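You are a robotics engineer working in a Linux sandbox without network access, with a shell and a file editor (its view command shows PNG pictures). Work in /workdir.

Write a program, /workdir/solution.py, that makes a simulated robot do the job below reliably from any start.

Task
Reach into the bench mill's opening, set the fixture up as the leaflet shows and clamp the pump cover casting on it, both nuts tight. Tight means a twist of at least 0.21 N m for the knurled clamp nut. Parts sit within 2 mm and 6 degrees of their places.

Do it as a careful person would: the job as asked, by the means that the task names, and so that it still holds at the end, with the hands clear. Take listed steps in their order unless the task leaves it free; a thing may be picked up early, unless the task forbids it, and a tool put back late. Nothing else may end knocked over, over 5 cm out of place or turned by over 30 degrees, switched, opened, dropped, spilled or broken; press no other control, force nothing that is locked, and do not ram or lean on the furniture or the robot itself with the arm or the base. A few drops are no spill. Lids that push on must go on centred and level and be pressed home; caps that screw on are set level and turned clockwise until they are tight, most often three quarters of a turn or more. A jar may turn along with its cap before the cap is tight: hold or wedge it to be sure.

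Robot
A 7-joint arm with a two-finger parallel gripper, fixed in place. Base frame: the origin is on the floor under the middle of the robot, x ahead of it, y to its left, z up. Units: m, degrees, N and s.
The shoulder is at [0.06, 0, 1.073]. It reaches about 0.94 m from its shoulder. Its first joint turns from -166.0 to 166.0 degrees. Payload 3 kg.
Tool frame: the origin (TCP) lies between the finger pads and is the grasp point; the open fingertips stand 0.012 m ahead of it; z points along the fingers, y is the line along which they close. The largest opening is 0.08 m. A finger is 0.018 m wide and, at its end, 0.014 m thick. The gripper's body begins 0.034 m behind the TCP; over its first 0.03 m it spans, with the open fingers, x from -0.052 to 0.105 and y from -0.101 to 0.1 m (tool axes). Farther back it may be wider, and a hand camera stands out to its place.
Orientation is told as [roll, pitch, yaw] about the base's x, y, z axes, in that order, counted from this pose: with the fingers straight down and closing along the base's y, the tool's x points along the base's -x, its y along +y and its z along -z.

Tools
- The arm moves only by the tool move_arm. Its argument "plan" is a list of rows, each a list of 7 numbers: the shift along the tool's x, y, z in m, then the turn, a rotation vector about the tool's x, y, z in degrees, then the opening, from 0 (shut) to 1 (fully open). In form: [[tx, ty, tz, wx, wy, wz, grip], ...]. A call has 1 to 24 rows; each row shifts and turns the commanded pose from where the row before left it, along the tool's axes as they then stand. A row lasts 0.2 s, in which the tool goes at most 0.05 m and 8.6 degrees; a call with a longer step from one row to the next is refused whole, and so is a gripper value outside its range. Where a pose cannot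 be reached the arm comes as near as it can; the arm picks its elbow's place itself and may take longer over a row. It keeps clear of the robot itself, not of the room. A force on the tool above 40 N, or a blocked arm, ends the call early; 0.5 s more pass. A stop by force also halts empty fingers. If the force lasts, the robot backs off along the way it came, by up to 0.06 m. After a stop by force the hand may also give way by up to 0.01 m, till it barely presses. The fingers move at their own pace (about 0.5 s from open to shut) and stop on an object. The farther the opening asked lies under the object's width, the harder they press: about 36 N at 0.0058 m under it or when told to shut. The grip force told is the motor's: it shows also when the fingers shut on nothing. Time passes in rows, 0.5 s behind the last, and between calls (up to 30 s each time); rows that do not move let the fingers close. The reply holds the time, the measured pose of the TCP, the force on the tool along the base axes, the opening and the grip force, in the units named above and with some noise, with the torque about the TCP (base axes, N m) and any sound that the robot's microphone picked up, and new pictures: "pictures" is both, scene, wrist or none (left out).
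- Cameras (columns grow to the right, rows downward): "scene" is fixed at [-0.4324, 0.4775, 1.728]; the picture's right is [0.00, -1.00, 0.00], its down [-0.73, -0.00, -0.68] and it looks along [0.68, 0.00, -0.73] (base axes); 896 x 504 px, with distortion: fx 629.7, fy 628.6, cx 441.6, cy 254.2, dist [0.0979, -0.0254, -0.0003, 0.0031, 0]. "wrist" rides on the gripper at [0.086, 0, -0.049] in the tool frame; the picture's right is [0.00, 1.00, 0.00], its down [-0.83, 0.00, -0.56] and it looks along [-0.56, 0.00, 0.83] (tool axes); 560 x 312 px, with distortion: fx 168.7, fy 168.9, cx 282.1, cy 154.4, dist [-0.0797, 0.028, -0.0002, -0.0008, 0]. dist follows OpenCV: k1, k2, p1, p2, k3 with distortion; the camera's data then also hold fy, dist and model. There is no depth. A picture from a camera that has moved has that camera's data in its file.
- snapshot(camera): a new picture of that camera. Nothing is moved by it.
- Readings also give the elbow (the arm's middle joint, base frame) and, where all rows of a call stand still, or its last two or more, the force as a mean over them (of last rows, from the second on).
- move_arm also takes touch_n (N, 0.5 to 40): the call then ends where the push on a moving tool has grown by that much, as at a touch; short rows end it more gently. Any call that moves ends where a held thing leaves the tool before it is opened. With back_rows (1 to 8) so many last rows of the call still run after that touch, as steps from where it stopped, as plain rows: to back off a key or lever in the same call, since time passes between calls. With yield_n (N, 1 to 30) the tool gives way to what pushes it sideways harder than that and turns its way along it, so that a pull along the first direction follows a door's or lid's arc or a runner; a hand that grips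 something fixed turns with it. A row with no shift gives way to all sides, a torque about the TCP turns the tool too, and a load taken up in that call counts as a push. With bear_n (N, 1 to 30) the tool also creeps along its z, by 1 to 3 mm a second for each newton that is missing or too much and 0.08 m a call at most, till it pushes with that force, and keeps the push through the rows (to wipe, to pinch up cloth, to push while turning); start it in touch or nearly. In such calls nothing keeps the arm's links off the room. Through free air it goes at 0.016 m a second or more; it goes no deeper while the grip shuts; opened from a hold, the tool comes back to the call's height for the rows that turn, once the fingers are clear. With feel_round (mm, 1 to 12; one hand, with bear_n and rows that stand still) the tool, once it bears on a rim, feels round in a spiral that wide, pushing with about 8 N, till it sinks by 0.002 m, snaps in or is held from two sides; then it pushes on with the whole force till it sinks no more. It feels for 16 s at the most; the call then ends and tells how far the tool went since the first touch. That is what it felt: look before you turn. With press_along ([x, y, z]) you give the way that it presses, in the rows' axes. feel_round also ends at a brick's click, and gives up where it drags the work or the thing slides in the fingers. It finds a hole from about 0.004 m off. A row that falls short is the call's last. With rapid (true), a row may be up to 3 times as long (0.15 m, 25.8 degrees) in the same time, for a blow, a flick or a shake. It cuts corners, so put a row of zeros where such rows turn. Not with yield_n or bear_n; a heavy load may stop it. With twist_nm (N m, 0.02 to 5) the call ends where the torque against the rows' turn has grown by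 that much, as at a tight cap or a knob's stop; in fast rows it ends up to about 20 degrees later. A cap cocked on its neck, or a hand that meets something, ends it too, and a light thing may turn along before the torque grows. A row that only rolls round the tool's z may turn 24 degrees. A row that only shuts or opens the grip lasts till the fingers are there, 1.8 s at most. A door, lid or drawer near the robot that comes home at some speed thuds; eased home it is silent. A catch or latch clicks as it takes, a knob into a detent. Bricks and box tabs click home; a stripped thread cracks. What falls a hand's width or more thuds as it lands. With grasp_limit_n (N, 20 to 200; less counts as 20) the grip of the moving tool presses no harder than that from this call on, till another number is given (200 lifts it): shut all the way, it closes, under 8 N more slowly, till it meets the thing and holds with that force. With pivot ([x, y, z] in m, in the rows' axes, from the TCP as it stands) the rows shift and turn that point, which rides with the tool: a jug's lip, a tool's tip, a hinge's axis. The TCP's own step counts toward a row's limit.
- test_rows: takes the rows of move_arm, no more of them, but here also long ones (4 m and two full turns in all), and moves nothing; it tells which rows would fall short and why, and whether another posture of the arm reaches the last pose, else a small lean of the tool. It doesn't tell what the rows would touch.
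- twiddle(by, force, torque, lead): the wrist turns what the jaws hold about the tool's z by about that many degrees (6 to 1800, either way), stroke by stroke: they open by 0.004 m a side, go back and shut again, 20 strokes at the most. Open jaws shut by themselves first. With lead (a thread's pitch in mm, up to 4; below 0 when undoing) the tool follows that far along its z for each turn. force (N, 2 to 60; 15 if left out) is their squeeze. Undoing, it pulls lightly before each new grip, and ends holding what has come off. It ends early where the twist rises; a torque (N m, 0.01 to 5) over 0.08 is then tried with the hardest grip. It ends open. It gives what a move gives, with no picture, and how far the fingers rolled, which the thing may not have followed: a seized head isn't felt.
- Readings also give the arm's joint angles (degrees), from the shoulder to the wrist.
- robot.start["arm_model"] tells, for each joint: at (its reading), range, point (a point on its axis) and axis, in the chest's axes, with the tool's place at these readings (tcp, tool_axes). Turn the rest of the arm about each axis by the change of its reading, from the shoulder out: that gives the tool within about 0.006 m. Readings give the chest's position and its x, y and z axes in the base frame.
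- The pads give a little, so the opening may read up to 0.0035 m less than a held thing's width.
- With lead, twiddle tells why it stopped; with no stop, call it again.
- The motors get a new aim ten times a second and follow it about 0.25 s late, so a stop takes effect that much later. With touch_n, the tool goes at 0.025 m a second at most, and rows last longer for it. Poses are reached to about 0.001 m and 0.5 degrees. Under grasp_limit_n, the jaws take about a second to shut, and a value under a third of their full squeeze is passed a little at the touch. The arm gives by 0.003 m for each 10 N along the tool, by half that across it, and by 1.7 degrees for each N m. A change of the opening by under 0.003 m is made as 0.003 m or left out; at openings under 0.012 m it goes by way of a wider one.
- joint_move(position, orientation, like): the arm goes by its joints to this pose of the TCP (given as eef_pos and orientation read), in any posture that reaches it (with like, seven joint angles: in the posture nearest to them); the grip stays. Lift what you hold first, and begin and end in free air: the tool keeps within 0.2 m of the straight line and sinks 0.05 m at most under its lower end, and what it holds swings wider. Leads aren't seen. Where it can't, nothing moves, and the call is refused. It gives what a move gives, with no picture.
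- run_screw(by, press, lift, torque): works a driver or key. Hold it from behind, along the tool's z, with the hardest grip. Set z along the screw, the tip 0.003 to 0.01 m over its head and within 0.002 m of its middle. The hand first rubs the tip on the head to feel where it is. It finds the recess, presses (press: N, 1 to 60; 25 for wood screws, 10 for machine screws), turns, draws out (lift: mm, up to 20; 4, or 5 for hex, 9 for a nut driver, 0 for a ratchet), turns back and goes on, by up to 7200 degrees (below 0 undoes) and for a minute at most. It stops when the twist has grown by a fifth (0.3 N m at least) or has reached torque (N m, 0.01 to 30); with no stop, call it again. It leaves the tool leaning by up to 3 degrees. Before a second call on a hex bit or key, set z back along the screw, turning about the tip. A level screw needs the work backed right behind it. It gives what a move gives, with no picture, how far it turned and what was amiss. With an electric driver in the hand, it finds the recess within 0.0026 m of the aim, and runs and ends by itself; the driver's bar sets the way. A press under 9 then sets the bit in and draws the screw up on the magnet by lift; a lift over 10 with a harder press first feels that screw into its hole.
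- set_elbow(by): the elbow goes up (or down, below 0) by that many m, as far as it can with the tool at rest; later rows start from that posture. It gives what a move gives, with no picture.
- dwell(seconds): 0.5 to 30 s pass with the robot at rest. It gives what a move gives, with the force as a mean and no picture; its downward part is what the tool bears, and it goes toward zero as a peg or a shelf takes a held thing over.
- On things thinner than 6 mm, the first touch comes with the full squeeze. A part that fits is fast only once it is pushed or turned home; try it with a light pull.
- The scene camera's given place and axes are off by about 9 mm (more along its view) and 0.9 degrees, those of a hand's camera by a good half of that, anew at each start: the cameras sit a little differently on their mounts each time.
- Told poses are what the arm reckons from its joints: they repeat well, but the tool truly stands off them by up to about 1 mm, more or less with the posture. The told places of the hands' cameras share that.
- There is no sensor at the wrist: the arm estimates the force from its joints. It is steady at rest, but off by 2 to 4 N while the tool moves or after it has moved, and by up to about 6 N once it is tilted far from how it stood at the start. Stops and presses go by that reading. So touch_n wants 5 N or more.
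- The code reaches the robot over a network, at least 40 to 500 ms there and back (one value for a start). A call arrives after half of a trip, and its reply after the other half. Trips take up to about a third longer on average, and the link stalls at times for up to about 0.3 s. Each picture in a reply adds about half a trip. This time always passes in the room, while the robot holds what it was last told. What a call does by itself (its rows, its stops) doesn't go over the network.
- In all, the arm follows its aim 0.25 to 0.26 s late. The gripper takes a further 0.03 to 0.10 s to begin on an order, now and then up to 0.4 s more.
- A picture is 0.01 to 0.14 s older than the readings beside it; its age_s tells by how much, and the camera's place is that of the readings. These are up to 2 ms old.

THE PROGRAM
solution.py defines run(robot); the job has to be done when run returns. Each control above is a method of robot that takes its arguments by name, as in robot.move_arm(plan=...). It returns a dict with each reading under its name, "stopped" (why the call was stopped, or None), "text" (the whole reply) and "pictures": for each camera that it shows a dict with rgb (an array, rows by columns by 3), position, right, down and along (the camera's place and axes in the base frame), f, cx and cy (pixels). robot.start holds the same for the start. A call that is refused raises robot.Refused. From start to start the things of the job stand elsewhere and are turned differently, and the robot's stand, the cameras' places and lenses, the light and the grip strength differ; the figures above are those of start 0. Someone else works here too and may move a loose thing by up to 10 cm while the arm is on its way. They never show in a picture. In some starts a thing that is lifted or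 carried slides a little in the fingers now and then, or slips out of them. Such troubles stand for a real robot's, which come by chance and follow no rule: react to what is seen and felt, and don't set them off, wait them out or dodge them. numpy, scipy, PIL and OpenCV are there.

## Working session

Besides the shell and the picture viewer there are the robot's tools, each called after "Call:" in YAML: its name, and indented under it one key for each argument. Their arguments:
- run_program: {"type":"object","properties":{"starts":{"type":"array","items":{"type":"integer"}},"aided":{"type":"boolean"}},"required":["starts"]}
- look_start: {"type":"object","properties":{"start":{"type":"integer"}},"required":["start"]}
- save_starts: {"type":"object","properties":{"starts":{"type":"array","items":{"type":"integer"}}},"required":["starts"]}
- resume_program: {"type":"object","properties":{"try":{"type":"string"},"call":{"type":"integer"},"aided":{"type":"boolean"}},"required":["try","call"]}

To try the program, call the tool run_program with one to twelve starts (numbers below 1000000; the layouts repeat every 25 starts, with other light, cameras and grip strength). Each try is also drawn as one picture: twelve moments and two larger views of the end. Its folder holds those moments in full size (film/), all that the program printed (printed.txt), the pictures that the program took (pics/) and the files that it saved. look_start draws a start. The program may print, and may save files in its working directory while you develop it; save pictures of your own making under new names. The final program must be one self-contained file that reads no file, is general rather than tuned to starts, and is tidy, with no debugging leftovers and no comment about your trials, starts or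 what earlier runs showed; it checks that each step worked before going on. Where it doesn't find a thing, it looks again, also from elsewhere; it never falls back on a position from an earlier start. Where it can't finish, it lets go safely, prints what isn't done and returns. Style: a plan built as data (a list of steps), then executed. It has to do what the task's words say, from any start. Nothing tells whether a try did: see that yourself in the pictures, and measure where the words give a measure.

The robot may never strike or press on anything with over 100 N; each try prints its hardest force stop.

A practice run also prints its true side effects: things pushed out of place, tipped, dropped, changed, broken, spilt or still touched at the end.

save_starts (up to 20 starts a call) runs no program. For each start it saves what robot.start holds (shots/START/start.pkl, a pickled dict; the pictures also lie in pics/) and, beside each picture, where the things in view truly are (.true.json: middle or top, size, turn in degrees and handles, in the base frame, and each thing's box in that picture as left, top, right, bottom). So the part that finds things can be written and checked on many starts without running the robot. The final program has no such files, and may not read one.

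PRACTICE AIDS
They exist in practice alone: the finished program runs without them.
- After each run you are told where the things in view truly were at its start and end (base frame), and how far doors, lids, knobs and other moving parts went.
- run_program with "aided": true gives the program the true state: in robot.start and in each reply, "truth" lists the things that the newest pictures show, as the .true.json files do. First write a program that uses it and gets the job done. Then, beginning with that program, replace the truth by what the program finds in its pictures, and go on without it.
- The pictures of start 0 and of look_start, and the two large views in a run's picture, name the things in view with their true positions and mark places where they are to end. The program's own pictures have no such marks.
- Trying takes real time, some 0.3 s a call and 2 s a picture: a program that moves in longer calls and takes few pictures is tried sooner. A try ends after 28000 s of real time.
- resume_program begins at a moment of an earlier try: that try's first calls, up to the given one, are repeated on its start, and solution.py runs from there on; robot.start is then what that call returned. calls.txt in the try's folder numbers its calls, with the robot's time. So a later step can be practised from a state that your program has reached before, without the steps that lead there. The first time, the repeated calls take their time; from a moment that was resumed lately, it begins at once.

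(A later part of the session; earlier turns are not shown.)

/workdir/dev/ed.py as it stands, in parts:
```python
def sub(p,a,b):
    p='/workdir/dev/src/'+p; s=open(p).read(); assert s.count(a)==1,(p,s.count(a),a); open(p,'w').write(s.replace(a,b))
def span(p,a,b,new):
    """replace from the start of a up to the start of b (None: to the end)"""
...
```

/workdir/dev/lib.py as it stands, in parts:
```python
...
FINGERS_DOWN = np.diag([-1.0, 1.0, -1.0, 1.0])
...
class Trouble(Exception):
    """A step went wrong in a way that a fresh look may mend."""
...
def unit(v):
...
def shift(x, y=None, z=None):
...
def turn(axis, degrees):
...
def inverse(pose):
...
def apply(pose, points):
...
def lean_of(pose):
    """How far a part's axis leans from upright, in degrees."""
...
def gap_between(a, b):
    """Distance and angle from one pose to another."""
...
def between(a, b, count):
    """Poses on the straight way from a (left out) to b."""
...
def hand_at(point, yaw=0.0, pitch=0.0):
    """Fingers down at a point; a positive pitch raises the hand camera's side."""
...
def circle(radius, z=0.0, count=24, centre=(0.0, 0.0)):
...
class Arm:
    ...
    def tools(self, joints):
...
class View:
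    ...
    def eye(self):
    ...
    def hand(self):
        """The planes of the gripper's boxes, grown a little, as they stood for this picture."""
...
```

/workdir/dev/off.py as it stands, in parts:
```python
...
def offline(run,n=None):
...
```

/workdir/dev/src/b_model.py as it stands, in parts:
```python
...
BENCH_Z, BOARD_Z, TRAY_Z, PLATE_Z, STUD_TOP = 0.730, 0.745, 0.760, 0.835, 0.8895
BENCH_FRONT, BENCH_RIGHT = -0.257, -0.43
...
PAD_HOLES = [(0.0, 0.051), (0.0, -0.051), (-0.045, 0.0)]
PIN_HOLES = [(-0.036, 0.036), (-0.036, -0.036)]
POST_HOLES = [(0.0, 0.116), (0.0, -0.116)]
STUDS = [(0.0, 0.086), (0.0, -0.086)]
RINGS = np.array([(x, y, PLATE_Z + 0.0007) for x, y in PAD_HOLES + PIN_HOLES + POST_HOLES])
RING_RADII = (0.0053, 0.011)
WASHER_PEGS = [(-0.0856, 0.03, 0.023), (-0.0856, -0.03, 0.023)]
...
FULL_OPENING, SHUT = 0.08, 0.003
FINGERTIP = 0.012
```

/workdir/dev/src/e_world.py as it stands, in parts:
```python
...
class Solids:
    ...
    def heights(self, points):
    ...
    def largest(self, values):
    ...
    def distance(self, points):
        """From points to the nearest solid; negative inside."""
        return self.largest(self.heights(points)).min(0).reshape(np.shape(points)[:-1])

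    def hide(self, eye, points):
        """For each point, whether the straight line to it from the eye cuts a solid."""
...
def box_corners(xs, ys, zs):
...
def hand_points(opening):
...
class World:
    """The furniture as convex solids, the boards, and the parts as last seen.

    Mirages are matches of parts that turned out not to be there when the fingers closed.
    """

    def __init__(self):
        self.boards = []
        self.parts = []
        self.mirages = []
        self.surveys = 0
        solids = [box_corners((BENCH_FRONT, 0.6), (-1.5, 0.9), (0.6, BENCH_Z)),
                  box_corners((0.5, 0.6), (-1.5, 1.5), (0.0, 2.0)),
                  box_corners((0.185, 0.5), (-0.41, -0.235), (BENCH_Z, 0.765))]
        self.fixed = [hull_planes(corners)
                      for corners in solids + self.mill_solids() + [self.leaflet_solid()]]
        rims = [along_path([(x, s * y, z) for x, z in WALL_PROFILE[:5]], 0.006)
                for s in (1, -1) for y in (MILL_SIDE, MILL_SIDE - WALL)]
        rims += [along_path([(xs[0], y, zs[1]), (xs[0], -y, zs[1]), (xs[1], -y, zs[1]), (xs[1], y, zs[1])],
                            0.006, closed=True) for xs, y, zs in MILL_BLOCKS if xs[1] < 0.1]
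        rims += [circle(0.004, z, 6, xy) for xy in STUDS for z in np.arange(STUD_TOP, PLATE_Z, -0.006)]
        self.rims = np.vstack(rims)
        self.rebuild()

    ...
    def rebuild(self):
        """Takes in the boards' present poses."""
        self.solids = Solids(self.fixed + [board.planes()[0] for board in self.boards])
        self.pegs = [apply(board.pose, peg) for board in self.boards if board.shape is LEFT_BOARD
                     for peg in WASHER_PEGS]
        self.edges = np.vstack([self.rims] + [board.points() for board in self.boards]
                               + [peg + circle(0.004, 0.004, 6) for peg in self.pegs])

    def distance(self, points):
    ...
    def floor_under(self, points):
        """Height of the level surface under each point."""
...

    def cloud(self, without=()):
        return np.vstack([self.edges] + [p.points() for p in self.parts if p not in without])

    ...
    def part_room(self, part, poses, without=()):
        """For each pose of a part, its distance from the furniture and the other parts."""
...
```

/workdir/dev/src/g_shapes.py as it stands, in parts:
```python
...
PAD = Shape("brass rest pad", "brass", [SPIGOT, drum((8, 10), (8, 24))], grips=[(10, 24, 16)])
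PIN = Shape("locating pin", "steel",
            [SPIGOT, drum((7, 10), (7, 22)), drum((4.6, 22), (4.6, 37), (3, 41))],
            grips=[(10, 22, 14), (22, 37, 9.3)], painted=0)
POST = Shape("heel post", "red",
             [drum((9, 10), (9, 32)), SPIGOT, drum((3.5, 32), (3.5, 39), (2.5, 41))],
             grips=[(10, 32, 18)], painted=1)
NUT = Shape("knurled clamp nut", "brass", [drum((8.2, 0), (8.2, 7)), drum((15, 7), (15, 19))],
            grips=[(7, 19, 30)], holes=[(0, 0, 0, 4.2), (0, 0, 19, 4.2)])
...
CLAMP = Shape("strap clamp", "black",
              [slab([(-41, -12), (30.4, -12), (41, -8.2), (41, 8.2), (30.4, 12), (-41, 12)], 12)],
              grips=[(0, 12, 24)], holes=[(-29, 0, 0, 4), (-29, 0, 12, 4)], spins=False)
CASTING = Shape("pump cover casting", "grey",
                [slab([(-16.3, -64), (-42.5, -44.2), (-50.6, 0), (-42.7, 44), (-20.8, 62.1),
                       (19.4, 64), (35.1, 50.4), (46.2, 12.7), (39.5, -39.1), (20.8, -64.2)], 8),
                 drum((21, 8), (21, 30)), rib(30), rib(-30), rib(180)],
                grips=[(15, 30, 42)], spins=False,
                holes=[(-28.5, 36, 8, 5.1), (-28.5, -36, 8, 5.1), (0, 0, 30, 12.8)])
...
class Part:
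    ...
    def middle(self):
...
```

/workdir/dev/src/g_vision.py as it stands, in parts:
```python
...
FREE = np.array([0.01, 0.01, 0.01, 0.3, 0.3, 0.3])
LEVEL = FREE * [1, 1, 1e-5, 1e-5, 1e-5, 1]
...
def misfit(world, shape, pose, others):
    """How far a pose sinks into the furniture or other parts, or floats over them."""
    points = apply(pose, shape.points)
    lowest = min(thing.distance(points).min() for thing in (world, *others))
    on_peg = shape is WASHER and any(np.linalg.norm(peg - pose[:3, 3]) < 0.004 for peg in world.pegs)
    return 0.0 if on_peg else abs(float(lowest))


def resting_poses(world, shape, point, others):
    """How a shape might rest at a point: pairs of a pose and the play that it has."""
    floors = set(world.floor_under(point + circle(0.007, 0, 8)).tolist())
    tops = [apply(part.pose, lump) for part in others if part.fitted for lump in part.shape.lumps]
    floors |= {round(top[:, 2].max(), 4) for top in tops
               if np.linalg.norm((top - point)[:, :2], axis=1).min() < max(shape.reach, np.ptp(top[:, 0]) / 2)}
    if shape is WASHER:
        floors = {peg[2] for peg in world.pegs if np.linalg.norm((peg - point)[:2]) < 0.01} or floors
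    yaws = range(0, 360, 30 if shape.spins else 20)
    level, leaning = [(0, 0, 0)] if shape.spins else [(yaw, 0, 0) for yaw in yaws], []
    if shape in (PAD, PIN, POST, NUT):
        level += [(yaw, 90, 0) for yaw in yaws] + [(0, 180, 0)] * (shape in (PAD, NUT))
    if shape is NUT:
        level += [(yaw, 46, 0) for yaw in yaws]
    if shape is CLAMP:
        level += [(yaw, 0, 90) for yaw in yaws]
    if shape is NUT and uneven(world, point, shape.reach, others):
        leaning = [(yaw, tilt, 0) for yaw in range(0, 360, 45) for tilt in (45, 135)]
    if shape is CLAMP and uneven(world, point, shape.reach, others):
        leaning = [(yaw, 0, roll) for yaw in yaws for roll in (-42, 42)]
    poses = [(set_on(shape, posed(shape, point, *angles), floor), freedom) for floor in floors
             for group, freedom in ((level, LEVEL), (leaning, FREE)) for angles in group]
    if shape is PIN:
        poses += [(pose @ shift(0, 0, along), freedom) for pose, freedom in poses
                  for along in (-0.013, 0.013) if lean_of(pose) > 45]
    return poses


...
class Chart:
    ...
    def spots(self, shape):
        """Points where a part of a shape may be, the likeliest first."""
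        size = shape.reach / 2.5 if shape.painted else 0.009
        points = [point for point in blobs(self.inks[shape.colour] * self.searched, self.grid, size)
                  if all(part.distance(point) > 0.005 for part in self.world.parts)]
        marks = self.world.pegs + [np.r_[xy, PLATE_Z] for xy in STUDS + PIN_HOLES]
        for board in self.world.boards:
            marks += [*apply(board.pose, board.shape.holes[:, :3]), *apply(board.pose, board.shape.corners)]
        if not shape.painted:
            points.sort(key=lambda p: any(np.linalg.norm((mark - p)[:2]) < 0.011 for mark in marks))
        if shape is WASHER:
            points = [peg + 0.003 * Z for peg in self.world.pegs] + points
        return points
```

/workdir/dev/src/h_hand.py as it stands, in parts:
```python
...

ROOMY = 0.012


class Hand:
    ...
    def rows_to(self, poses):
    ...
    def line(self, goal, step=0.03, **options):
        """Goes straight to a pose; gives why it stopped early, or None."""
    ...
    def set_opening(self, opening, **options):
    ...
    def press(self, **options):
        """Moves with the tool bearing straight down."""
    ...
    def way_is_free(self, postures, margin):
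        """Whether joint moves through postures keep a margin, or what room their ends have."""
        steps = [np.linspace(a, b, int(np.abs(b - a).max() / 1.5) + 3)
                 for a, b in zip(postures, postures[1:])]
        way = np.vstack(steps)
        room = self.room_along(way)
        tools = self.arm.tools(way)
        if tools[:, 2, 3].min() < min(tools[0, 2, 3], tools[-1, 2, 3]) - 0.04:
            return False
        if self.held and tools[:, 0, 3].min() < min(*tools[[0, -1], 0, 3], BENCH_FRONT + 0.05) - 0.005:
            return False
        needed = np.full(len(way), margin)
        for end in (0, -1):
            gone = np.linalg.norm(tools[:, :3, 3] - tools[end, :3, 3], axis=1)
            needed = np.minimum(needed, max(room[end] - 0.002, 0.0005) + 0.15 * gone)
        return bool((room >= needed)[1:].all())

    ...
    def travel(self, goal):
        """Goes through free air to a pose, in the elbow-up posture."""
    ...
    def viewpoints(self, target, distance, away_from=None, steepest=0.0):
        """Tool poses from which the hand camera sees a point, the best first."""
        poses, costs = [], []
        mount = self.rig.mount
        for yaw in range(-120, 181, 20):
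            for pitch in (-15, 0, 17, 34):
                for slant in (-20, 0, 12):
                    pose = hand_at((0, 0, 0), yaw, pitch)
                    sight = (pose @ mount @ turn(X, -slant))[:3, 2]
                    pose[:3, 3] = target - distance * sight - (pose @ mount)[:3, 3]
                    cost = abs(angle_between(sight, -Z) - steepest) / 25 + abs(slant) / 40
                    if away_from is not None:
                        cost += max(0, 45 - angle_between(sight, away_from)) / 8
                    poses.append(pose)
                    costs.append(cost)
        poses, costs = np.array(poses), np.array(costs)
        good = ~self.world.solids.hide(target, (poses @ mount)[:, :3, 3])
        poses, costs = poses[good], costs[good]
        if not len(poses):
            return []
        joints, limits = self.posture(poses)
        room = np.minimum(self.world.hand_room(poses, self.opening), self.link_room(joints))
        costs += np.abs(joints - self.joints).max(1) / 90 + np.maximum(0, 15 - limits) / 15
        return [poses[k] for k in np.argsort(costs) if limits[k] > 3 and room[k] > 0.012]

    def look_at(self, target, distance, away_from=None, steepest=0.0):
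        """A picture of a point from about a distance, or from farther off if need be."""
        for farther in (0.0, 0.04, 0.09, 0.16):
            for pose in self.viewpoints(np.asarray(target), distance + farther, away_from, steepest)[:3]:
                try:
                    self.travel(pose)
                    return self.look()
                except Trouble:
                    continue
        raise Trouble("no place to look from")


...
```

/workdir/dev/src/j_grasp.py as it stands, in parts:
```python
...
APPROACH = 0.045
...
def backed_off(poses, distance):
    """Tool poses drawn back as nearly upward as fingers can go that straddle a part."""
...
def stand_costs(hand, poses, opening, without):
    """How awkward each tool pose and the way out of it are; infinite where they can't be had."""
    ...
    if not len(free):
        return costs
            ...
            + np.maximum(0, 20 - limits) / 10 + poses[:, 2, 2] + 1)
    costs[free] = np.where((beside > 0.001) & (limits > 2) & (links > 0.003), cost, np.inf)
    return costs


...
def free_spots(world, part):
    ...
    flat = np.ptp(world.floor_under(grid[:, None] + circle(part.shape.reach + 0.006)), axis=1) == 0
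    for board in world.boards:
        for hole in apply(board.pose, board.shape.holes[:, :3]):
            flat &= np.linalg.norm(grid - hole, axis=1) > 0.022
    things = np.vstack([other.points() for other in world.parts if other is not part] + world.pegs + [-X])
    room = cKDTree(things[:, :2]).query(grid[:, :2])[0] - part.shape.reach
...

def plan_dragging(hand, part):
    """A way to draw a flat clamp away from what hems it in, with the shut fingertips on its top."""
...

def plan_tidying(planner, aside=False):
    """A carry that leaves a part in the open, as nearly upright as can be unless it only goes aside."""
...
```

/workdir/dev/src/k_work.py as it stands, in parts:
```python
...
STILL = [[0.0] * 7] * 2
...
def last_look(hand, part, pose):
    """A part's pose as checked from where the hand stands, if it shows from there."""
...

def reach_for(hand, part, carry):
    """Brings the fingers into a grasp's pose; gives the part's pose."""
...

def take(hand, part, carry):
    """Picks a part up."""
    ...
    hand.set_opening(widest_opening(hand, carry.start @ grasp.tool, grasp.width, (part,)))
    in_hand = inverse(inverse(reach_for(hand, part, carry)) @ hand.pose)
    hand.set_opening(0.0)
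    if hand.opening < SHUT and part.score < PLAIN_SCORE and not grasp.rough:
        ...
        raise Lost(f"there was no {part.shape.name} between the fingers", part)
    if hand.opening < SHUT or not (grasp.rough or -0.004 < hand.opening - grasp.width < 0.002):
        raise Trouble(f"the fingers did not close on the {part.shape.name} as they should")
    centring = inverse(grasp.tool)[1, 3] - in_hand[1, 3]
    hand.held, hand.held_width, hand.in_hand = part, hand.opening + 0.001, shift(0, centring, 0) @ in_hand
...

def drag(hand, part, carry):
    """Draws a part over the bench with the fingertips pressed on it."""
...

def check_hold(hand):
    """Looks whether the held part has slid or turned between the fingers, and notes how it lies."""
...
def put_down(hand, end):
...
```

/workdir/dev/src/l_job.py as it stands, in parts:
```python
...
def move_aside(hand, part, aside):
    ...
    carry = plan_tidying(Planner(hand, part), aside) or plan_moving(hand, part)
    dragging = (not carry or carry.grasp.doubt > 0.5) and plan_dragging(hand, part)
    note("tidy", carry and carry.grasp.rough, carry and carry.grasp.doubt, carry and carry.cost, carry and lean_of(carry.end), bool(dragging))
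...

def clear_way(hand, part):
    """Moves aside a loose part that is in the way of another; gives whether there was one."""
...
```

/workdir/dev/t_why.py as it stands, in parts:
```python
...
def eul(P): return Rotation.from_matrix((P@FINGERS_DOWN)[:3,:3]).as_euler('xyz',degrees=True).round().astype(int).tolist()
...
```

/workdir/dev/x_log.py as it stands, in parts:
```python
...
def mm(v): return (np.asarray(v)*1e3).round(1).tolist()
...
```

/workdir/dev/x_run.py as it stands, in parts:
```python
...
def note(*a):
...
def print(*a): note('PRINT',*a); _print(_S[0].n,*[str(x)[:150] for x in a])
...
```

```bash
cd /workdir/dev; cat > /tmp/e.py <<'E'
import sys; sys.path.insert(0,'/workdir/dev')
from ed import *
# --- world
sub('e_world.py','''        return self.largest(self.heights(points)).min(0).reshape(np.shape(points)[:-1])''',
'''        flat = np.reshape(points, (-1, 3))
        batches = np.array_split(flat, len(flat) // 5000 + 1)
        return np.hstack([self.largest(self.heights(b)).min(0) for b in batches]).reshape(np.shape(points)[:-1])''')
sub('e_world.py','box_corners((BENCH_FRONT, 0.6)','box_corners((BENCH_FRONT - 0.04, 0.6)')
sub('e_world.py','''    Mirages are matches of parts that turned out not to be there when the fingers closed.
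''','''    Mirages are matches of parts that turned out not to be there when the fingers closed.
    Snags are tool poses that the hand could not get to.
''')
sub('e_world.py','''        self.mirages = []
''','''        self.mirages = []
        self.snags = []
''')
sub('e_world.py','''        self.edges = np.vstack([self.rims]''','''        self.sockets = [np.r_[xy, PLATE_Z] for xy in PAD_HOLES + PIN_HOLES + POST_HOLES]
        self.sockets += [hole for board in self.boards for hole in apply(board.pose, board.shape.holes[:, :3])]
        self.edges = np.vstack([self.rims]''')
sub('e_world.py','''    def cloud(self''','''    def sockets_near(self, point, radius):
        return [mouth for mouth in self.sockets if np.linalg.norm((mouth - point)[:2]) < radius]

    def cloud(self''')
sub('g_shapes.py','KIT = {','SPIGOTED = (PAD, PIN, POST)\nKIT = {')
sub('b_model.py','RING_RADII =','SPIGOT_LENGTH = 0.010\nRING_RADII =')
# --- vision
sub('g_vision.py','''    points = apply(pose, shape.points)
    lowest =''','''    points = apply(pose, shape.points)
    if shape in SPIGOTED and lean_of(pose) < 45 and world.sockets_near(apply(pose, SPIGOT_LENGTH * Z), 0.006):
        points = points[shape.points[:, 2] > SPIGOT_LENGTH - 0.0001]
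    lowest =''')
sub('g_vision.py','''    if shape in (PAD, PIN, POST, NUT):''','''    if shape in (*SPIGOTED, NUT):''')
sub('g_vision.py','''    if shape is PIN:
        poses +=''','''    for mouth in world.sockets_near(point, 0.016) if shape in SPIGOTED else ():
        poses.append((shift(mouth - SPIGOT_LENGTH * Z), LEVEL))
        poses += [(shift(mouth) @ turn(Z, yaw) @ turn(Y, 20) @ shift(0, 0, -0.007), FREE) for yaw in yaws[::2]]
    if shape is PIN:
        poses +=''')
sub('g_vision.py','''        marks = self.world.pegs + [np.r_[xy, PLATE_Z] for xy in STUDS + PIN_HOLES]
        for board in self.world.boards:
            marks += [*apply(board.pose, board.shape.holes[:, :3]), *apply(board.pose, board.shape.corners)]
''','''        marks = self.world.pegs + self.world.sockets + [np.r_[xy, PLATE_Z] for xy in STUDS]
        marks += [corner for board in self.world.boards for corner in apply(board.pose, board.shape.corners)]
''')
sub('j_grasp.py','''    for board in world.boards:
        for hole in apply(board.pose, board.shape.holes[:, :3]):
            flat &= np.linalg.norm(grid - hole, axis=1) > 0.022
''','''    flat &= cKDTree(world.sockets).query(grid)[0] > 0.022
''')
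# --- looks keep above parts not yet found
sub('h_hand.py','ROOMY = 0.012','ROOMY = 0.012\nTALLEST_PART = 0.041')
sub('h_hand.py','''        good = ~self.world.solids.hide(target, (poses @ mount)[:, :3, 3])
''','''        own = hand_points(round(self.opening, 3)) @ poses[:, :3, :3].swapaxes(1, 2) + poses[:, None, :3, 3]
        height = own[..., 2] - np.minimum(self.world.floor_under(own), BOARD_Z)
        good = ~self.world.solids.hide(target, (poses @ mount)[:, :3, 3]) & (height.min(1) > TALLEST_PART + 0.003)
''')
sub('h_hand.py','(0.0, 0.04, 0.09, 0.16)','(0.0, 0.02, 0.045, 0.09, 0.16)')
sub('h_hand.py','''        if tools[:, 2, 3].min() < min(tools[0, 2, 3], tools[-1, 2, 3]) - 0.04:
''','''        lower_end = tools[[0, -1], 2, 3].min()
        if tools[:, 2, 3].min() < lower_end - (0.04 if lower_end > 0.85 else 0.006):
''')
# --- snags
sub('j_grasp.py','''    costs[free] = np.where(''','''    for snag in world.snags:
        cost += 6 * (np.abs(poses - snag)[:, :3] < (0.2, 0.2, 0.2, 0.008)).all((1, 2))
    costs[free] = np.where(''')
span('k_work.py','def reach_for(','def take(','''def descend(hand, goal):
    """Brings the hand down from just above a pose that is close to things."""
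    hand.line(backed_off(goal, 0.025), touch_n=8)
    hand.line(goal, step=0.003, touch_n=7)
    if gap_between(hand.pose, goal)[0] > 0.003:
        hand.world.snags.append(goal)
        raise Trouble("the hand met something on its way down")


''')
sub('k_work.py','''    in_hand = inverse(inverse(reach_for(hand, part, carry)) @ hand.pose)
''','''    hand.travel(backed_off(carry.start @ grasp.tool, APPROACH))
    pose = last_look(hand, part, carry.start)
    descend(hand, pose @ grasp.tool)
    in_hand = inverse(hand.pose) @ pose
''')
sub('k_work.py','''    if hand.opening < SHUT or not (grasp.rough or -0.004 < hand.opening - grasp.width < 0.002):
''','''    if hand.opening < SHUT or not (grasp.rough or -0.004 < hand.opening - grasp.width < 0.002):
        hand.world.snags.append(pose @ grasp.tool)
''')
span('k_work.py','def drag(','def check_hold','''def shove(hand, part, stroke):
    """Draws a part over the surface that it lies on."""
    hand.set_opening(stroke.opening)
    hand.travel(backed_off(stroke.start, APPROACH))
    descend(hand, stroke.start)
    if stroke.pressing:
        hand.press(plan=STILL * 4)
        pulled = shift(stroke.end[:3, 3] - stroke.start[:3, 3]) @ hand.commanded
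        hand.press(plan=hand.rows_to(between(hand.commanded, pulled, 24)))
    else:
        hand.line(stroke.end, step=0.004, touch_n=15)
    part.pose = shift(*(hand.pose - stroke.touch)[:2, 3], 0) @ part.pose
    hand.line(backed_off(hand.commanded, APPROACH), step=0.01)
    hand.set_opening(0.04)


''')
span('j_grasp.py','def plan_dragging','def plan_tidying','')
open('/workdir/dev/src/j_shove.py','w').write('''# ---------------------------------------------------------------- shoving what cannot be gripped

@dataclass
class Stroke:
    """A fingertip's way past the pose in which it touches a part; it presses on the part or rakes it."""
    start: np.ndarray
    touch: np.ndarray
    end: np.ndarray
    opening: float
    pressing: bool
    cost: float


def moved_by(pose, steps):
    return np.array([shift(step) @ pose for step in steps])


def awkwardness(hand, part, point):
    """How hemmed in and how far off a part would be with its middle at a point."""
    probes = [hand_at(point + 0.008 * Z, yaw, pitch) for yaw in range(0, 360, 30) for pitch in (-25, 0, 25)]
    blocked = np.isinf(stand_costs(hand, np.array(probes), part.shape.grips[0, 2] + 0.007, (part,)))
    inside = hand.world.floor_under(point) > BOARD_Z
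    return 10 * blocked.mean() + 15 * np.linalg.norm((point - (-0.125 * X if inside else hand.arm.shoulder))[:2])


def useful_pulls(hand, part):
    """Level shifts that would leave a part less awkward to take, and the change that each makes."""
    world, pulls, changes = hand.world, [], []
    now = awkwardness(hand, part, part.middle)
    lifted = shift(0, 0, 0.004) @ part.pose
    room = min(world.part_room(part, lifted)[0], 0.002) - 0.001
    for pull in np.vstack([circle(length, 0, 16) for length in (0.025, 0.05, 0.08)]):
        way = np.linspace(0, 1, 9)[:, None] * pull
        level = np.ptp(world.floor_under(part.middle + way[:, None] + circle(0.005, 0, 8))) == 0
        safe = (part.middle + pull)[0] > min(BENCH_FRONT + 0.04, part.middle[0]) - 0.001
        if level and safe and world.part_room(part, moved_by(lifted, way)).min() > room:
            pulls.append(pull)
            changes.append(awkwardness(hand, part, part.middle + pull) - now)
    return [(pulls[k], changes[k]) for k in np.argsort(changes)[:12] if changes[k] < -0.3]


@lru_cache(maxsize=None)
def attitudes():
    """Tool orientations that lean by up to 60 degrees, every way and with every spin."""
    return np.array([turn(Z, way) @ turn(Y, lean) @ turn(Z, spin - way) @ FINGERS_DOWN
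                     for lean in range(0, 61, 5) for way in range(0, 360 if lean else 1, 15)
                     for spin in range(0, 360, 15)])


def touches(hand, part, spot, side, opening, finger):
    """The best tool poses that bring to a spot what of a fingertip is farthest to a side, with costs."""
    poses = attitudes().copy()
    tips = box_corners((-0.009, 0.009), finger, [FINGERTIP]) @ poses[:, :3, :3].swapaxes(1, 2)
    leading = (tips @ side > (tips @ side).max(1, keepdims=True) - 0.0005)[..., None]
    poses[:, :3, 3] = spot - (tips * leading).sum(1) / leading.sum(1)
    costs = stand_costs(hand, poses, opening, (part,)) + 4 * (poses[:, 2, 2] + 1)
    return [(poses[k], costs[k]) for k in np.argsort(costs)[:12] if np.isfinite(costs[k])]


def pressing_strokes(hand, part, pulls):
    """Strokes with the shut fingertips on the flat top of a part."""
    points = apply(part.pose, part.shape.skin)
    top = points[points[:, 2] > points[:, 2].max() - 0.0005]
    centre, nearest = top.mean(0), top[np.linalg.norm(top - hand.arm.shoulder, axis=1).argmin()]
    for spot in (centre, nearest + 0.006 * unit(centre - nearest)):
        for touch, cost in touches(hand, part, spot, -Z, 0.0, (-0.0145, 0.0145)):
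            cost += 40 * np.linalg.norm(spot - centre)
            for pull, change in pulls:
                way = moved_by(touch, [pull / 2, pull])
                yield Stroke(touch, touch, way[1], 0.0, True,
                             cost + change + stand_costs(hand, way, 0.0, (part,)).max())


def raking_strokes(hand, part, pulls):
    """Strokes with one finger of the open hand behind a part, as low as may be."""
    world, above = hand.world, part.middle + 0.02 * Z
    side = unit(world.distance(above - 0.002 * np.eye(3)) - world.distance(above + 0.002 * np.eye(3)))
    top, floor = part.points()[:, 2].max(), part.points()[:, 2].min()
    outer = FULL_OPENING / 2 + np.array([0, 0.0145])
    for height, out, finger in product((top - 0.004, (top + floor) / 2), (0.0, 0.004), (outer, -outer)):
        spot = np.r_[(part.middle - out * side)[:2], height]
        for touch, cost in touches(hand, part, spot, side, FULL_OPENING, finger)[:4]:
            for pull, change in pulls:
                starts = moved_by(touch, [-back * unit(pull) for back in np.arange(0.006, 0.045, 0.003)])
                starting = stand_costs(hand, starts, FULL_OPENING, ()) + np.arange(len(starts)) / 4
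                ends = [pull - drop * Z for drop in (0.012, 0.008, 0.004, 0.0)]
                ending = np.max([stand_costs(hand, moved_by(touch, np.multiply(ends, k)), FULL_OPENING, (part,))
                                 for k in (0.5, 1.0)], axis=0) + np.arange(len(ends))
                yield Stroke(starts[starting.argmin()], touch, shift(ends[ending.argmin()]) @ touch,
                             FULL_OPENING, False,
                             cost + 2 * change + starting.min() + ending.min() + 150 * (height - floor + out))


def plan_shoving(hand, part):
    """The best stroke that draws a part toward the open, or None."""
    pulls = useful_pulls(hand, part)
    flat = part.shape not in SPIGOTED and not 3 < lean_of(part.pose) < 177
    for strokes in [pressing_strokes] * flat + [raking_strokes] if pulls else ():
        best = min(strokes(hand, part, pulls), key=lambda stroke: stroke.cost, default=None)
        if best and np.isfinite(best.cost):
            return best
    return None


''')
span('l_job.py','    dragging = (not carry','def clear_way','''    stroke = (not carry or carry.grasp.doubt > 0.5) and plan_shoving(hand, part)
    note("tidy", carry and carry.grasp.rough, carry and carry.grasp.doubt, carry and carry.cost, carry and lean_of(carry.end), stroke and stroke.pressing, stroke and stroke.cost)
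    if stroke:
        shove(hand, part, stroke)
    elif carry:
        take(hand, part, carry)
        put_down(hand, carry.end)
    return bool(stroke or carry)


''')
E
python /tmp/e.py; python build.py x_log.py x_run.py; cat > t_shove.py <<'E'
from t_why import *
def sd(s): return s and f"{'press' if s.pressing else 'rake'} cost {s.cost:.1f} start {mm(s.start[:3,3])} touch {mm(s.touch[:3,3])} end {mm(s.end[:3,3])} {eul(s.start)}"
if __name__=='__main__':
  for run,n,sh in (('020_start109',170,PAD),('020_start104',440,CASTING),('020_start113',325,CLAMP),('019_start107',360,CLAMP)):
    h,W,V,D=offline(run,n); h.arm.base=h.rig.base
    for p in [p for p in W.parts if p.shape is sh and not p.fitted]:
        t=time.time(); print(run,[(mm(a[:2]),round(float(b),1)) for a,b in useful_pulls(h,p)[:5]],round(time.time()-t))
        print('   ',sd(plan_shoving(h,p)),round(time.time()-t),flush=True)
E
timeout 570 python t_shove.py
```

```text
020_start109 [([-80, 0], -1.1), ([-50, 0], -0.7), ([-46, 19], -0.5), ([-25, 0], -0.3)] 0
    None 4
020_start104 [([-74, -31], -0.9), ([-80, 0], -0.7), ([-46, 19], -0.7), ([-50, 0], -0.5), ([-18, 18], -0.4)] 2
    press cost 1.1 start [77, -284, 777] touch [77, -284, 777] end [3, -315, 777] [-25, 0, 75] 11
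020_start113 [([-74, -31], -1.6), ([-80, 0], -1.3), ([-74, 31], -1.2), ([-50, 0], -0.9), ([-46, 19], -0.7)] 1
    press cost -0.3 start [131, -283, 759] touch [131, -283, 759] end [58, -314, 759] [-19, 5, 89] 7
019_start107 [([-25, 0], -0.9), ([-23, -10], -0.9), ([-23, 10], -0.9), ([-19, -46], -0.8), ([-19, 46], -0.8)] 0
    press cost -0.2 start [-191, 37, 754] touch [-191, 37, 754] end [-216, 37, 754] [0, 0, 0] 11
```

```bash
cd /workdir/dev; wc -l src/*.py; cat src/j_shove.py; cat t_shove.py
```

```text
   19 src/a_head.py
   31 src/b_model.py
  110 src/c_geom.py
   85 src/d_arm.py
  180 src/e_world.py
  207 src/f_camera.py
  128 src/g_shapes.py
  288 src/g_vision.py
  265 src/h_hand.py
   75 src/i_stock.py
  244 src/j_grasp.py
  104 src/j_shove.py
  181 src/k_work.py
  193 src/l_job.py
 2110 total
# ---------------------------------------------------------------- shoving what cannot be gripped

@dataclass
class Stroke:
    """A fingertip's way past the pose in which it touches a part; it presses on the part or rakes it."""
    start: np.ndarray
    touch: np.ndarray
    end: np.ndarray
    opening: float
    pressing: bool
    cost: float


def moved_by(pose, steps):
    return np.array([shift(step) @ pose for step in steps])


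def awkwardness(hand, part, point):
    """How hemmed in and how far off a part would be with its middle at a point."""
    probes = [hand_at(point + 0.008 * Z, yaw, pitch) for yaw in range(0, 360, 30) for pitch in (-25, 0, 25)]
    blocked = np.isinf(stand_costs(hand, np.array(probes), part.shape.grips[0, 2] + 0.007, (part,)))
    inside = hand.world.floor_under(point) > BOARD_Z
    return 10 * blocked.mean() + 15 * np.linalg.norm((point - (-0.125 * X if inside else hand.arm.shoulder))[:2])


def useful_pulls(hand, part):
    """Level shifts that would leave a part less awkward to take, and the change that each makes."""
    world, pulls, changes = hand.world, [], []
    now = awkwardness(hand, part, part.middle)
    lifted = shift(0, 0, 0.004) @ part.pose
    room = min(world.part_room(part, lifted)[0], 0.002) - 0.001
    for pull in np.vstack([circle(length, 0, 16) for length in (0.025, 0.05, 0.08)]):
        way = np.linspace(0, 1, 9)[:, None] * pull
        level = np.ptp(world.floor_under(part.middle + way[:, None] + circle(0.005, 0, 8))) == 0
        safe = (part.middle + pull)[0] > min(BENCH_FRONT + 0.04, part.middle[0]) - 0.001
        if level and safe and world.part_room(part, moved_by(lifted, way)).min() > room:
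            pulls.append(pull)
            changes.append(awkwardness(hand, part, part.middle + pull) - now)
    return [(pulls[k], changes[k]) for k in np.argsort(changes)[:12] if changes[k] < -0.3]


@lru_cache(maxsize=None)
def attitudes():
    """Tool orientations that lean by up to 60 degrees, every way and with every spin."""
    return np.array([turn(Z, way) @ turn(Y, lean) @ turn(Z, spin - way) @ FINGERS_DOWN
                     for lean in range(0, 61, 5) for way in range(0, 360 if lean else 1, 15)
                     for spin in range(0, 360, 15)])


def touches(hand, part, spot, side, opening, finger):
    """The best tool poses that bring to a spot what of a fingertip is farthest to a side, with costs."""
    poses = attitudes().copy()
    tips = box_corners((-0.009, 0.009), finger, [FINGERTIP]) @ poses[:, :3, :3].swapaxes(1, 2)
    leading = (tips @ side > (tips @ side).max(1, keepdims=True) - 0.0005)[..., None]
    poses[:, :3, 3] = spot - (tips * leading).sum(1) / leading.sum(1)
    costs = stand_costs(hand, poses, opening, (part,)) + 4 * (poses[:, 2, 2] + 1)
    return [(poses[k], costs[k]) for k in np.argsort(costs)[:12] if np.isfinite(costs[k])]


def pressing_strokes(hand, part, pulls):
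    """Strokes with the shut fingertips on the flat top of a part."""
    points = apply(part.pose, part.shape.skin)
    top = points[points[:, 2] > points[:, 2].max() - 0.0005]
    centre, nearest = top.mean(0), top[np.linalg.norm(top - hand.arm.shoulder, axis=1).argmin()]
    for spot in (centre, nearest + 0.006 * unit(centre - nearest)):
        for touch, cost in touches(hand, part, spot, -Z, 0.0, (-0.0145, 0.0145)):
            cost += 40 * np.linalg.norm(spot - centre)
            for pull, change in pulls:
                way = moved_by(touch, [pull / 2, pull])
                yield Stroke(touch, touch, way[1], 0.0, True,
                             cost + change + stand_costs(hand, way, 0.0, (part,)).max())


def raking_strokes(hand, part, pulls):
    """Strokes with one finger of the open hand behind a part, as low as may be."""
    world, above = hand.world, part.middle + 0.02 * Z
    side = unit(world.distance(above - 0.002 * np.eye(3)) - world.distance(above + 0.002 * np.eye(3)))
    top, floor = part.points()[:, 2].max(), part.points()[:, 2].min()
    outer = FULL_OPENING / 2 + np.array([0, 0.0145])
    for height, out, finger in product((top - 0.004, (top + floor) / 2), (0.0, 0.004), (outer, -outer)):
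        spot = np.r_[(part.middle - out * side)[:2], height]
        for touch, cost in touches(hand, part, spot, side, FULL_OPENING, finger)[:4]:
            for pull, change in pulls:
                starts = moved_by(touch, [-back * unit(pull) for back in np.arange(0.006, 0.045, 0.003)])
                starting = stand_costs(hand, starts, FULL_OPENING, ()) + np.arange(len(starts)) / 4
                ends = [pull - drop * Z for drop in (0.012, 0.008, 0.004, 0.0)]
                ending = np.max([stand_costs(hand, moved_by(touch, np.multiply(ends, k)), FULL_OPENING, (part,))
                                 for k in (0.5, 1.0)], axis=0) + np.arange(len(ends))
                yield Stroke(starts[starting.argmin()], touch, shift(ends[ending.argmin()]) @ touch,
                             FULL_OPENING, False,
                             cost + 2 * change + starting.min() + ending.min() + 150 * (height - floor + out))


def plan_shoving(hand, part):
    """The best stroke that draws a part toward the open, or None."""
    pulls = useful_pulls(hand, part)
    flat = part.shape not in SPIGOTED and not 3 < lean_of(part.pose) < 177
    for strokes in [pressing_strokes] * flat + [raking_strokes] if pulls else ():
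        best = min(strokes(hand, part, pulls), key=lambda stroke: stroke.cost, default=None)
        if best and np.isfinite(best.cost):
            return best
    return None


from t_why import *
def sd(s): return s and f"{'press' if s.pressing else 'rake'} cost {s.cost:.1f} start {mm(s.start[:3,3])} touch {mm(s.touch[:3,3])} end {mm(s.end[:3,3])} {eul(s.start)}"
if __name__=='__main__':
  for run,n,sh in (('020_start109',170,PAD),('020_start104',440,CASTING),('020_start113',325,CLAMP),('019_start107',360,CLAMP)):
    h,W,V,D=offline(run,n); h.arm.base=h.rig.base
    for p in [p for p in W.parts if p.shape is sh and not p.fitted]:
        t=time.time(); print(run,[(mm(a[:2]),round(float(b),1)) for a,b in useful_pulls(h,p)[:5]],round(time.time()-t))
        print('   ',sd(plan_shoving(h,p)),round(time.time()-t),flush=True)
```

```bash
cd /workdir/dev; cat src/j_grasp.py
```

```text
# ---------------------------------------------------------------- choosing how to hold a part

PAD_MIDDLE, PAD_HALF = np.array([0, 0, 0.0025]), np.array([0.009, 1, 0.0095])
APPROACH = 0.045


@dataclass(eq=False)
class Grasp:
    """The tool's pose in a part's frame, and the part's width between the fingers.

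    In a rough grasp the part may turn as the fingers close, the more so the greater the
    doubt: it serves only to move the part.
    """
    tool: np.ndarray
    width: float
    cost: float
    rough: bool = False
    doubt: float = 0.0


def pinches(bottom, top, pitch):
    """Tool poses at a pitch whose pads touch enough of a stretch of a part's axis, with costs."""
    line = np.linspace((0, 0, bottom), (0, 0, top), 40)
    asides = (0.0, 0.004, -0.004, 0.008, -0.008) if abs(pitch) > 12 else (0.0,)
    for aside, z in product(asides, np.arange(bottom - 0.0075, top + 0.01, 0.002)):
        tool = hand_at((aside, 0, z), 0, pitch)
        local = apply(inverse(tool), line)
        touching = local[box_distance(local, PAD_MIDDLE, PAD_HALF) < 0]
        length = len(touching) / len(line) * (top - bottom)
        if length > min(0.006, 0.8 * (top - bottom)) and touching[:, 2].mean() > 0.002:
            short = max(0, 1 - length / min(0.011, 0.9 * (top - bottom)))
            yield tool, abs(pitch) / 12 + 100 * abs(touching[:, 0].mean()) + 3 * short


@lru_cache(maxsize=None)
def grasps_of(shape):
    """The ways to pinch a shape, the best first; for a round one, only those from one side."""
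    grasps = []
    along = (0.0, 0.014, -0.014, 0.026, -0.026) if shape is CLAMP else (0.0,)
    yaws = (0,) if shape.spins else (0, 180) if shape is CLAMP else range(0, 360, 15)
    pitches = range(-150, 151, 5) if shape.spins else range(-60, 61, 10)
    for (rank, (bottom, top, width)), pitch in product(enumerate(shape.grips), pitches):
        for (tool, cost), x, yaw in product(pinches(bottom, top, pitch), along, yaws):
            pose = shift(x, 0, 0) @ turn(Z, yaw) @ tool
            if hand_distance(apply(inverse(pose), shape.points), width + 0.005, 0.003) > 0.002:
                grasps.append(Grasp(pose, width, cost + 1.5 * rank + 50 * abs(x)))
    return sorted(grasps, key=lambda grasp: grasp.cost)


def pinched_span(local, half_width=0.009, depth=FINGERTIP - 0.001):
    """How far a part's points (tool frame) that the pads sweep reach toward each finger."""
    y = local[(np.abs(local[:, 0]) < half_width) & (local[:, 2] < depth), 1]
    return np.array([y.max(), -y.min()]) if len(y) else np.zeros(2)


def rough_grasp(world, part, tool, points):
    """The grasp that comes of centring a tool on a part, as low as it may go; None if it would slip."""
    for _ in range(3):
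        sides = pinched_span(apply(inverse(tool), points))
        tool = tool @ shift(0, (sides[0] - sides[1]) / 2, 0)
        g = sides.sum() / 2
        tips = apply(tool, box_corners((-0.009, 0.009), (g, g + 0.0185, -g, -g - 0.0185), [FINGERTIP]))
        spare = (tips[:, 2] - world.floor_under(tips)).min() - 0.0006
        tool = shift(0, 0, -min(spare, apply(tool, PAD_MIDDLE)[2] - part.middle[2])) @ tool
    local = apply(inverse(tool), points)
    sides = pinched_span(local)
    slope = (pinched_span(local, depth=FINGERTIP + 0.003) - sides).max() / 0.004
    skew = (pinched_span(local, half_width=0.013) - sides).max() / 0.004
    if slope > 0.6 or skew > 1.2 or not 0.008 < sides.sum() < FULL_OPENING - 0.01 or np.ptp(sides) > 0.002:
        return None
    shallow = (sides - pinched_span(local, depth=FINGERTIP - 0.005)).max() / 0.004
    doubt = slope + skew
    return Grasp(inverse(part.pose) @ tool, sides.sum(), 3 * doubt + min(shallow, 2), True, doubt)


def rough_grasps(world, part):
    """The ways to close the fingers on a part as it lies, the best first."""
    shape, grasps = part.shape, []
    points = apply(part.pose, shape.skin)
    alongs = (0.0, 0.014, -0.014, 0.026, -0.026) if shape is CLAMP else (0.0,)
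    for along, yaw, pitch, roll in product(alongs, range(0, 360, 10), (0, 17, -17, 34, -34), (0, 11, -11, 22, -22)):
        tool = hand_at(apply(part.pose, shape.middle + along * X), yaw, pitch) @ turn(X, roll)
        grasp = rough_grasp(world, part, tool @ shift(0, 0, -0.007), points)
        if grasp:
            grasp.cost += 60 * abs(along) + abs(pitch) / 25 + abs(roll) / 20
            grasps.append(grasp)
    return sorted(grasps, key=lambda grasp: grasp.cost)


def spins_of(shape, pose, step=15):
    """The poses that look the same as a part's pose; the first has its y axis level."""
    if not shape.spins:
        return [pose]
    level = pose @ turn(Z, heading_of(pose[2, :2]) if lean_of(pose) > 0.5 else 0)
    return [level @ turn(Z, angle) for angle in range(0, 360, step)]


def backed_off(poses, distance):
    """Tool poses drawn back as nearly upward as fingers can go that straddle a part."""
    poses = np.array(poses)
    closing = poses[..., :3, 1]
    poses[..., :3, 3] += distance * unit(Z - closing * closing[..., 2:])
    return poses


def stand_costs(hand, poses, opening, without):
    """How awkward each tool pose and the way out of it are; infinite where they can't be had."""
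    world, costs = hand.world, np.full(len(poses), np.inf)
    free = np.flatnonzero((poses[:, 2, 2] < -0.35) & (np.abs(poses[:, 2, 1]) < 0.5))
    below = world.hand_room(poses[free], opening, without, 0.003)
    free, below = free[below > 0.0003], below[below > 0.0003]
    if not len(free):
        return costs
    poses = poses[free]
    beside = np.min([world.hand_room(backed_off(poses, gone), opening, without, 0.008)
                     for gone in (0.004, 0.02, APPROACH)], axis=0)
    joints, limits = hand.posture(np.vstack([poses, backed_off(poses, APPROACH)]))
    limits, links = (values.reshape(2, -1).min(0) for values in (limits, hand.link_room(joints)))
    cost = ((0.004 / np.maximum(beside, 1e-4)) ** 2 + 0.0004 / below
            + np.maximum(0, 20 - limits) / 10 + poses[:, 2, 2] + 1)
    for snag in world.snags:
        cost += 6 * (np.abs(poses - snag)[:, :3] < (0.2, 0.2, 0.2, 0.008)).all((1, 2))
    costs[free] = np.where((beside > 0.001) & (limits > 2) & (links > 0.003), cost, np.inf)
    return costs


@dataclass
class Carry:
    """A grasp, the part's pose for taking it so, and its pose where it is left."""
    grasp: Grasp
    start: np.ndarray
    end: np.ndarray
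    cost: float


class Planner:
    """Looks for ways to carry one part, as though some others were not there."""

    def __init__(self, hand, part, without=(), grasps=None):
        self.hand, self.part, self.without = hand, part, (part, *without)
        self.grasps = grasps_of(part.shape) if grasps is None else grasps
        self.starts = np.array(spins_of(part.shape, part.pose) if grasps is None else [part.pose])
        self.known = {}

    def taking(self, grasp):
        if grasp not in self.known:
            self.known[grasp] = stand_costs(self.hand, self.starts @ grasp.tool,
                                            grasp.width + 0.007, self.without)
        return self.known[grasp]

    def carry_to(self, ends, extra=0.0, worst=20.0):
        """The least awkward carry to one of some poses, each with an extra cost, or None."""
        best, ends = None, np.array(ends)
        for grasp in self.grasps:
            if grasp.cost + 0.8 > worst or not len(ends):
                break
            taking = self.taking(grasp)
            if grasp.cost + taking.min() + 0.4 > worst:
                continue
            leaving = extra + stand_costs(self.hand, ends @ grasp.tool, grasp.width + 0.005, (self.part,))
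            cost = grasp.cost + taking.min() + leaving.min()
            if cost < worst:
                best, worst = Carry(grasp, self.starts[taking.argmin()], ends[leaving.argmin()], cost), cost
        return best


def free_spots(world, part):
    """Level places with room all round, some on the bench and some on the boards, with costs."""
    grid = level_grid(np.arange(-0.19, 0.08, 0.01), np.arange(-0.39, 0.49, 0.01), 0.0).reshape(-1, 3)
    grid = grid[np.abs(grid[:, 1]) > MILL_SIDE + 0.055]
    grid[:, 2] = world.floor_under(grid)
    flat = np.ptp(world.floor_under(grid[:, None] + circle(part.shape.reach + 0.006)), axis=1) == 0
    flat &= cKDTree(world.sockets).query(grid)[0] > 0.022
    things = np.vstack([other.points() for other in world.parts if other is not part] + world.pegs + [-X])
    room = cKDTree(things[:, :2]).query(grid[:, :2])[0] - part.shape.reach
    costs = 0.02 / np.maximum(room, 1e-4) + 2 * np.linalg.norm(grid - part.middle, axis=1)
    spots = []
    for k in np.argsort(costs):
        alike = [spot for spot, _ in spots if spot[2] == grid[k, 2]]
        apart = all(np.linalg.norm(grid[k] - spot) > 0.06 for spot in alike)
        if flat[k] and room[k] > 0.008 and len(alike) < 4 and apart:
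            spots.append((grid[k], costs[k]))
    return spots


def resting_places(hand, part, tilts):
    """Poses in which a part could be put down at some tilts and taken again, and their costs."""
    shape, poses, costs = part.shape, [], []
    for (spot, cost), yaw in product(free_spots(hand.world, part), range(0, 360, 30)):
        lying = 45 < tilts[0] < 135
        again = [hand_at(spot + 0.018 * Z, yaw + side, pitch) for side, pitch in
                 (((0, 50), (180, -33)) if lying else product(range(0, 360, 180 if shape is CLAMP else 90), [0]))]
        cost += stand_costs(hand, np.array(again), shape.grips[0, 2] + 0.007, (part,)).min()
        for tilt in tilts if np.isfinite(cost) else ():
            pose = set_on(shape, posed(shape, spot, yaw, tilt), spot[2])
            sides = [pose, pose @ turn(Z, 180)] if tilt else [pose]
            poses += sides
            costs += [cost + abs(tilt - tilts[0]) / 4] * len(sides)
    return np.reshape(poses, (-1, 4, 4)), np.array(costs)


def tilts_for(part):
    """Tilts at which to put a part down, from those that help most to the one that it has."""
    lean, choices = lean_of(part.pose), []
    if lean < 115:
        choices.append((0, 5) if part.shape.spins else (0,))
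    if part.shape.spins and lean > 60:
        choices.append((90, 96) if lean > 115 else (90,))
    if part.shape is NUT and 25 < lean < 60:
        choices.append((46,))
    return choices + [(180,)] * (lean > 135)


def open_places(hand, part):
    """Poses in which a part could be left as it lies, or levelled a little, to be taken from any side."""
    shape, poses, costs = part.shape, [], []
    lean = lean_of(part.pose)
    rights = [0] + [by for by in (10, 20, 30, 40) if by < lean + 5 and (lean < 60 or shape is CLAMP)]
    attitude = shift(-part.middle) @ part.pose
    for spot, cost in free_spots(hand.world, part):
        again = np.array([hand_at(spot + 0.018 * Z, yaw) for yaw in range(0, 360, 30)])
        again = stand_costs(hand, again, shape.grips[0, 2] + 0.007, (part,)).reshape(2, -1).min(0)
        for yaw, by in product(range(0, 360, 45), rights):
            pose = shift(spot) @ turn(Z, yaw) @ turn(np.cross(part.pose[:3, 2], Z), by) @ attitude
            poses.append(set_on(shape, pose, spot[2]))
            costs.append(cost + np.minimum(again, 8).mean() + (rights[-1] - by) / (10 if lean < 60 else 1))
    return np.reshape(poses, (-1, 4, 4)), np.array(costs)


def plan_moving(hand, part):
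    """A rough carry that leaves a part in the open."""
    planner = Planner(hand, part, grasps=rough_grasps(hand.world, part))
    return planner.carry_to(*open_places(hand, part), worst=30.0)


def plan_tidying(planner, aside=False):
    """A carry that leaves a part in the open, as nearly upright as can be unless it only goes aside."""
    for tilts in tilts_for(planner.part)[::-1 if aside else 1]:
        carry = planner.carry_to(*resting_places(planner.hand, planner.part, tilts), worst=30.0)
        if carry:
            return carry
    return None
```

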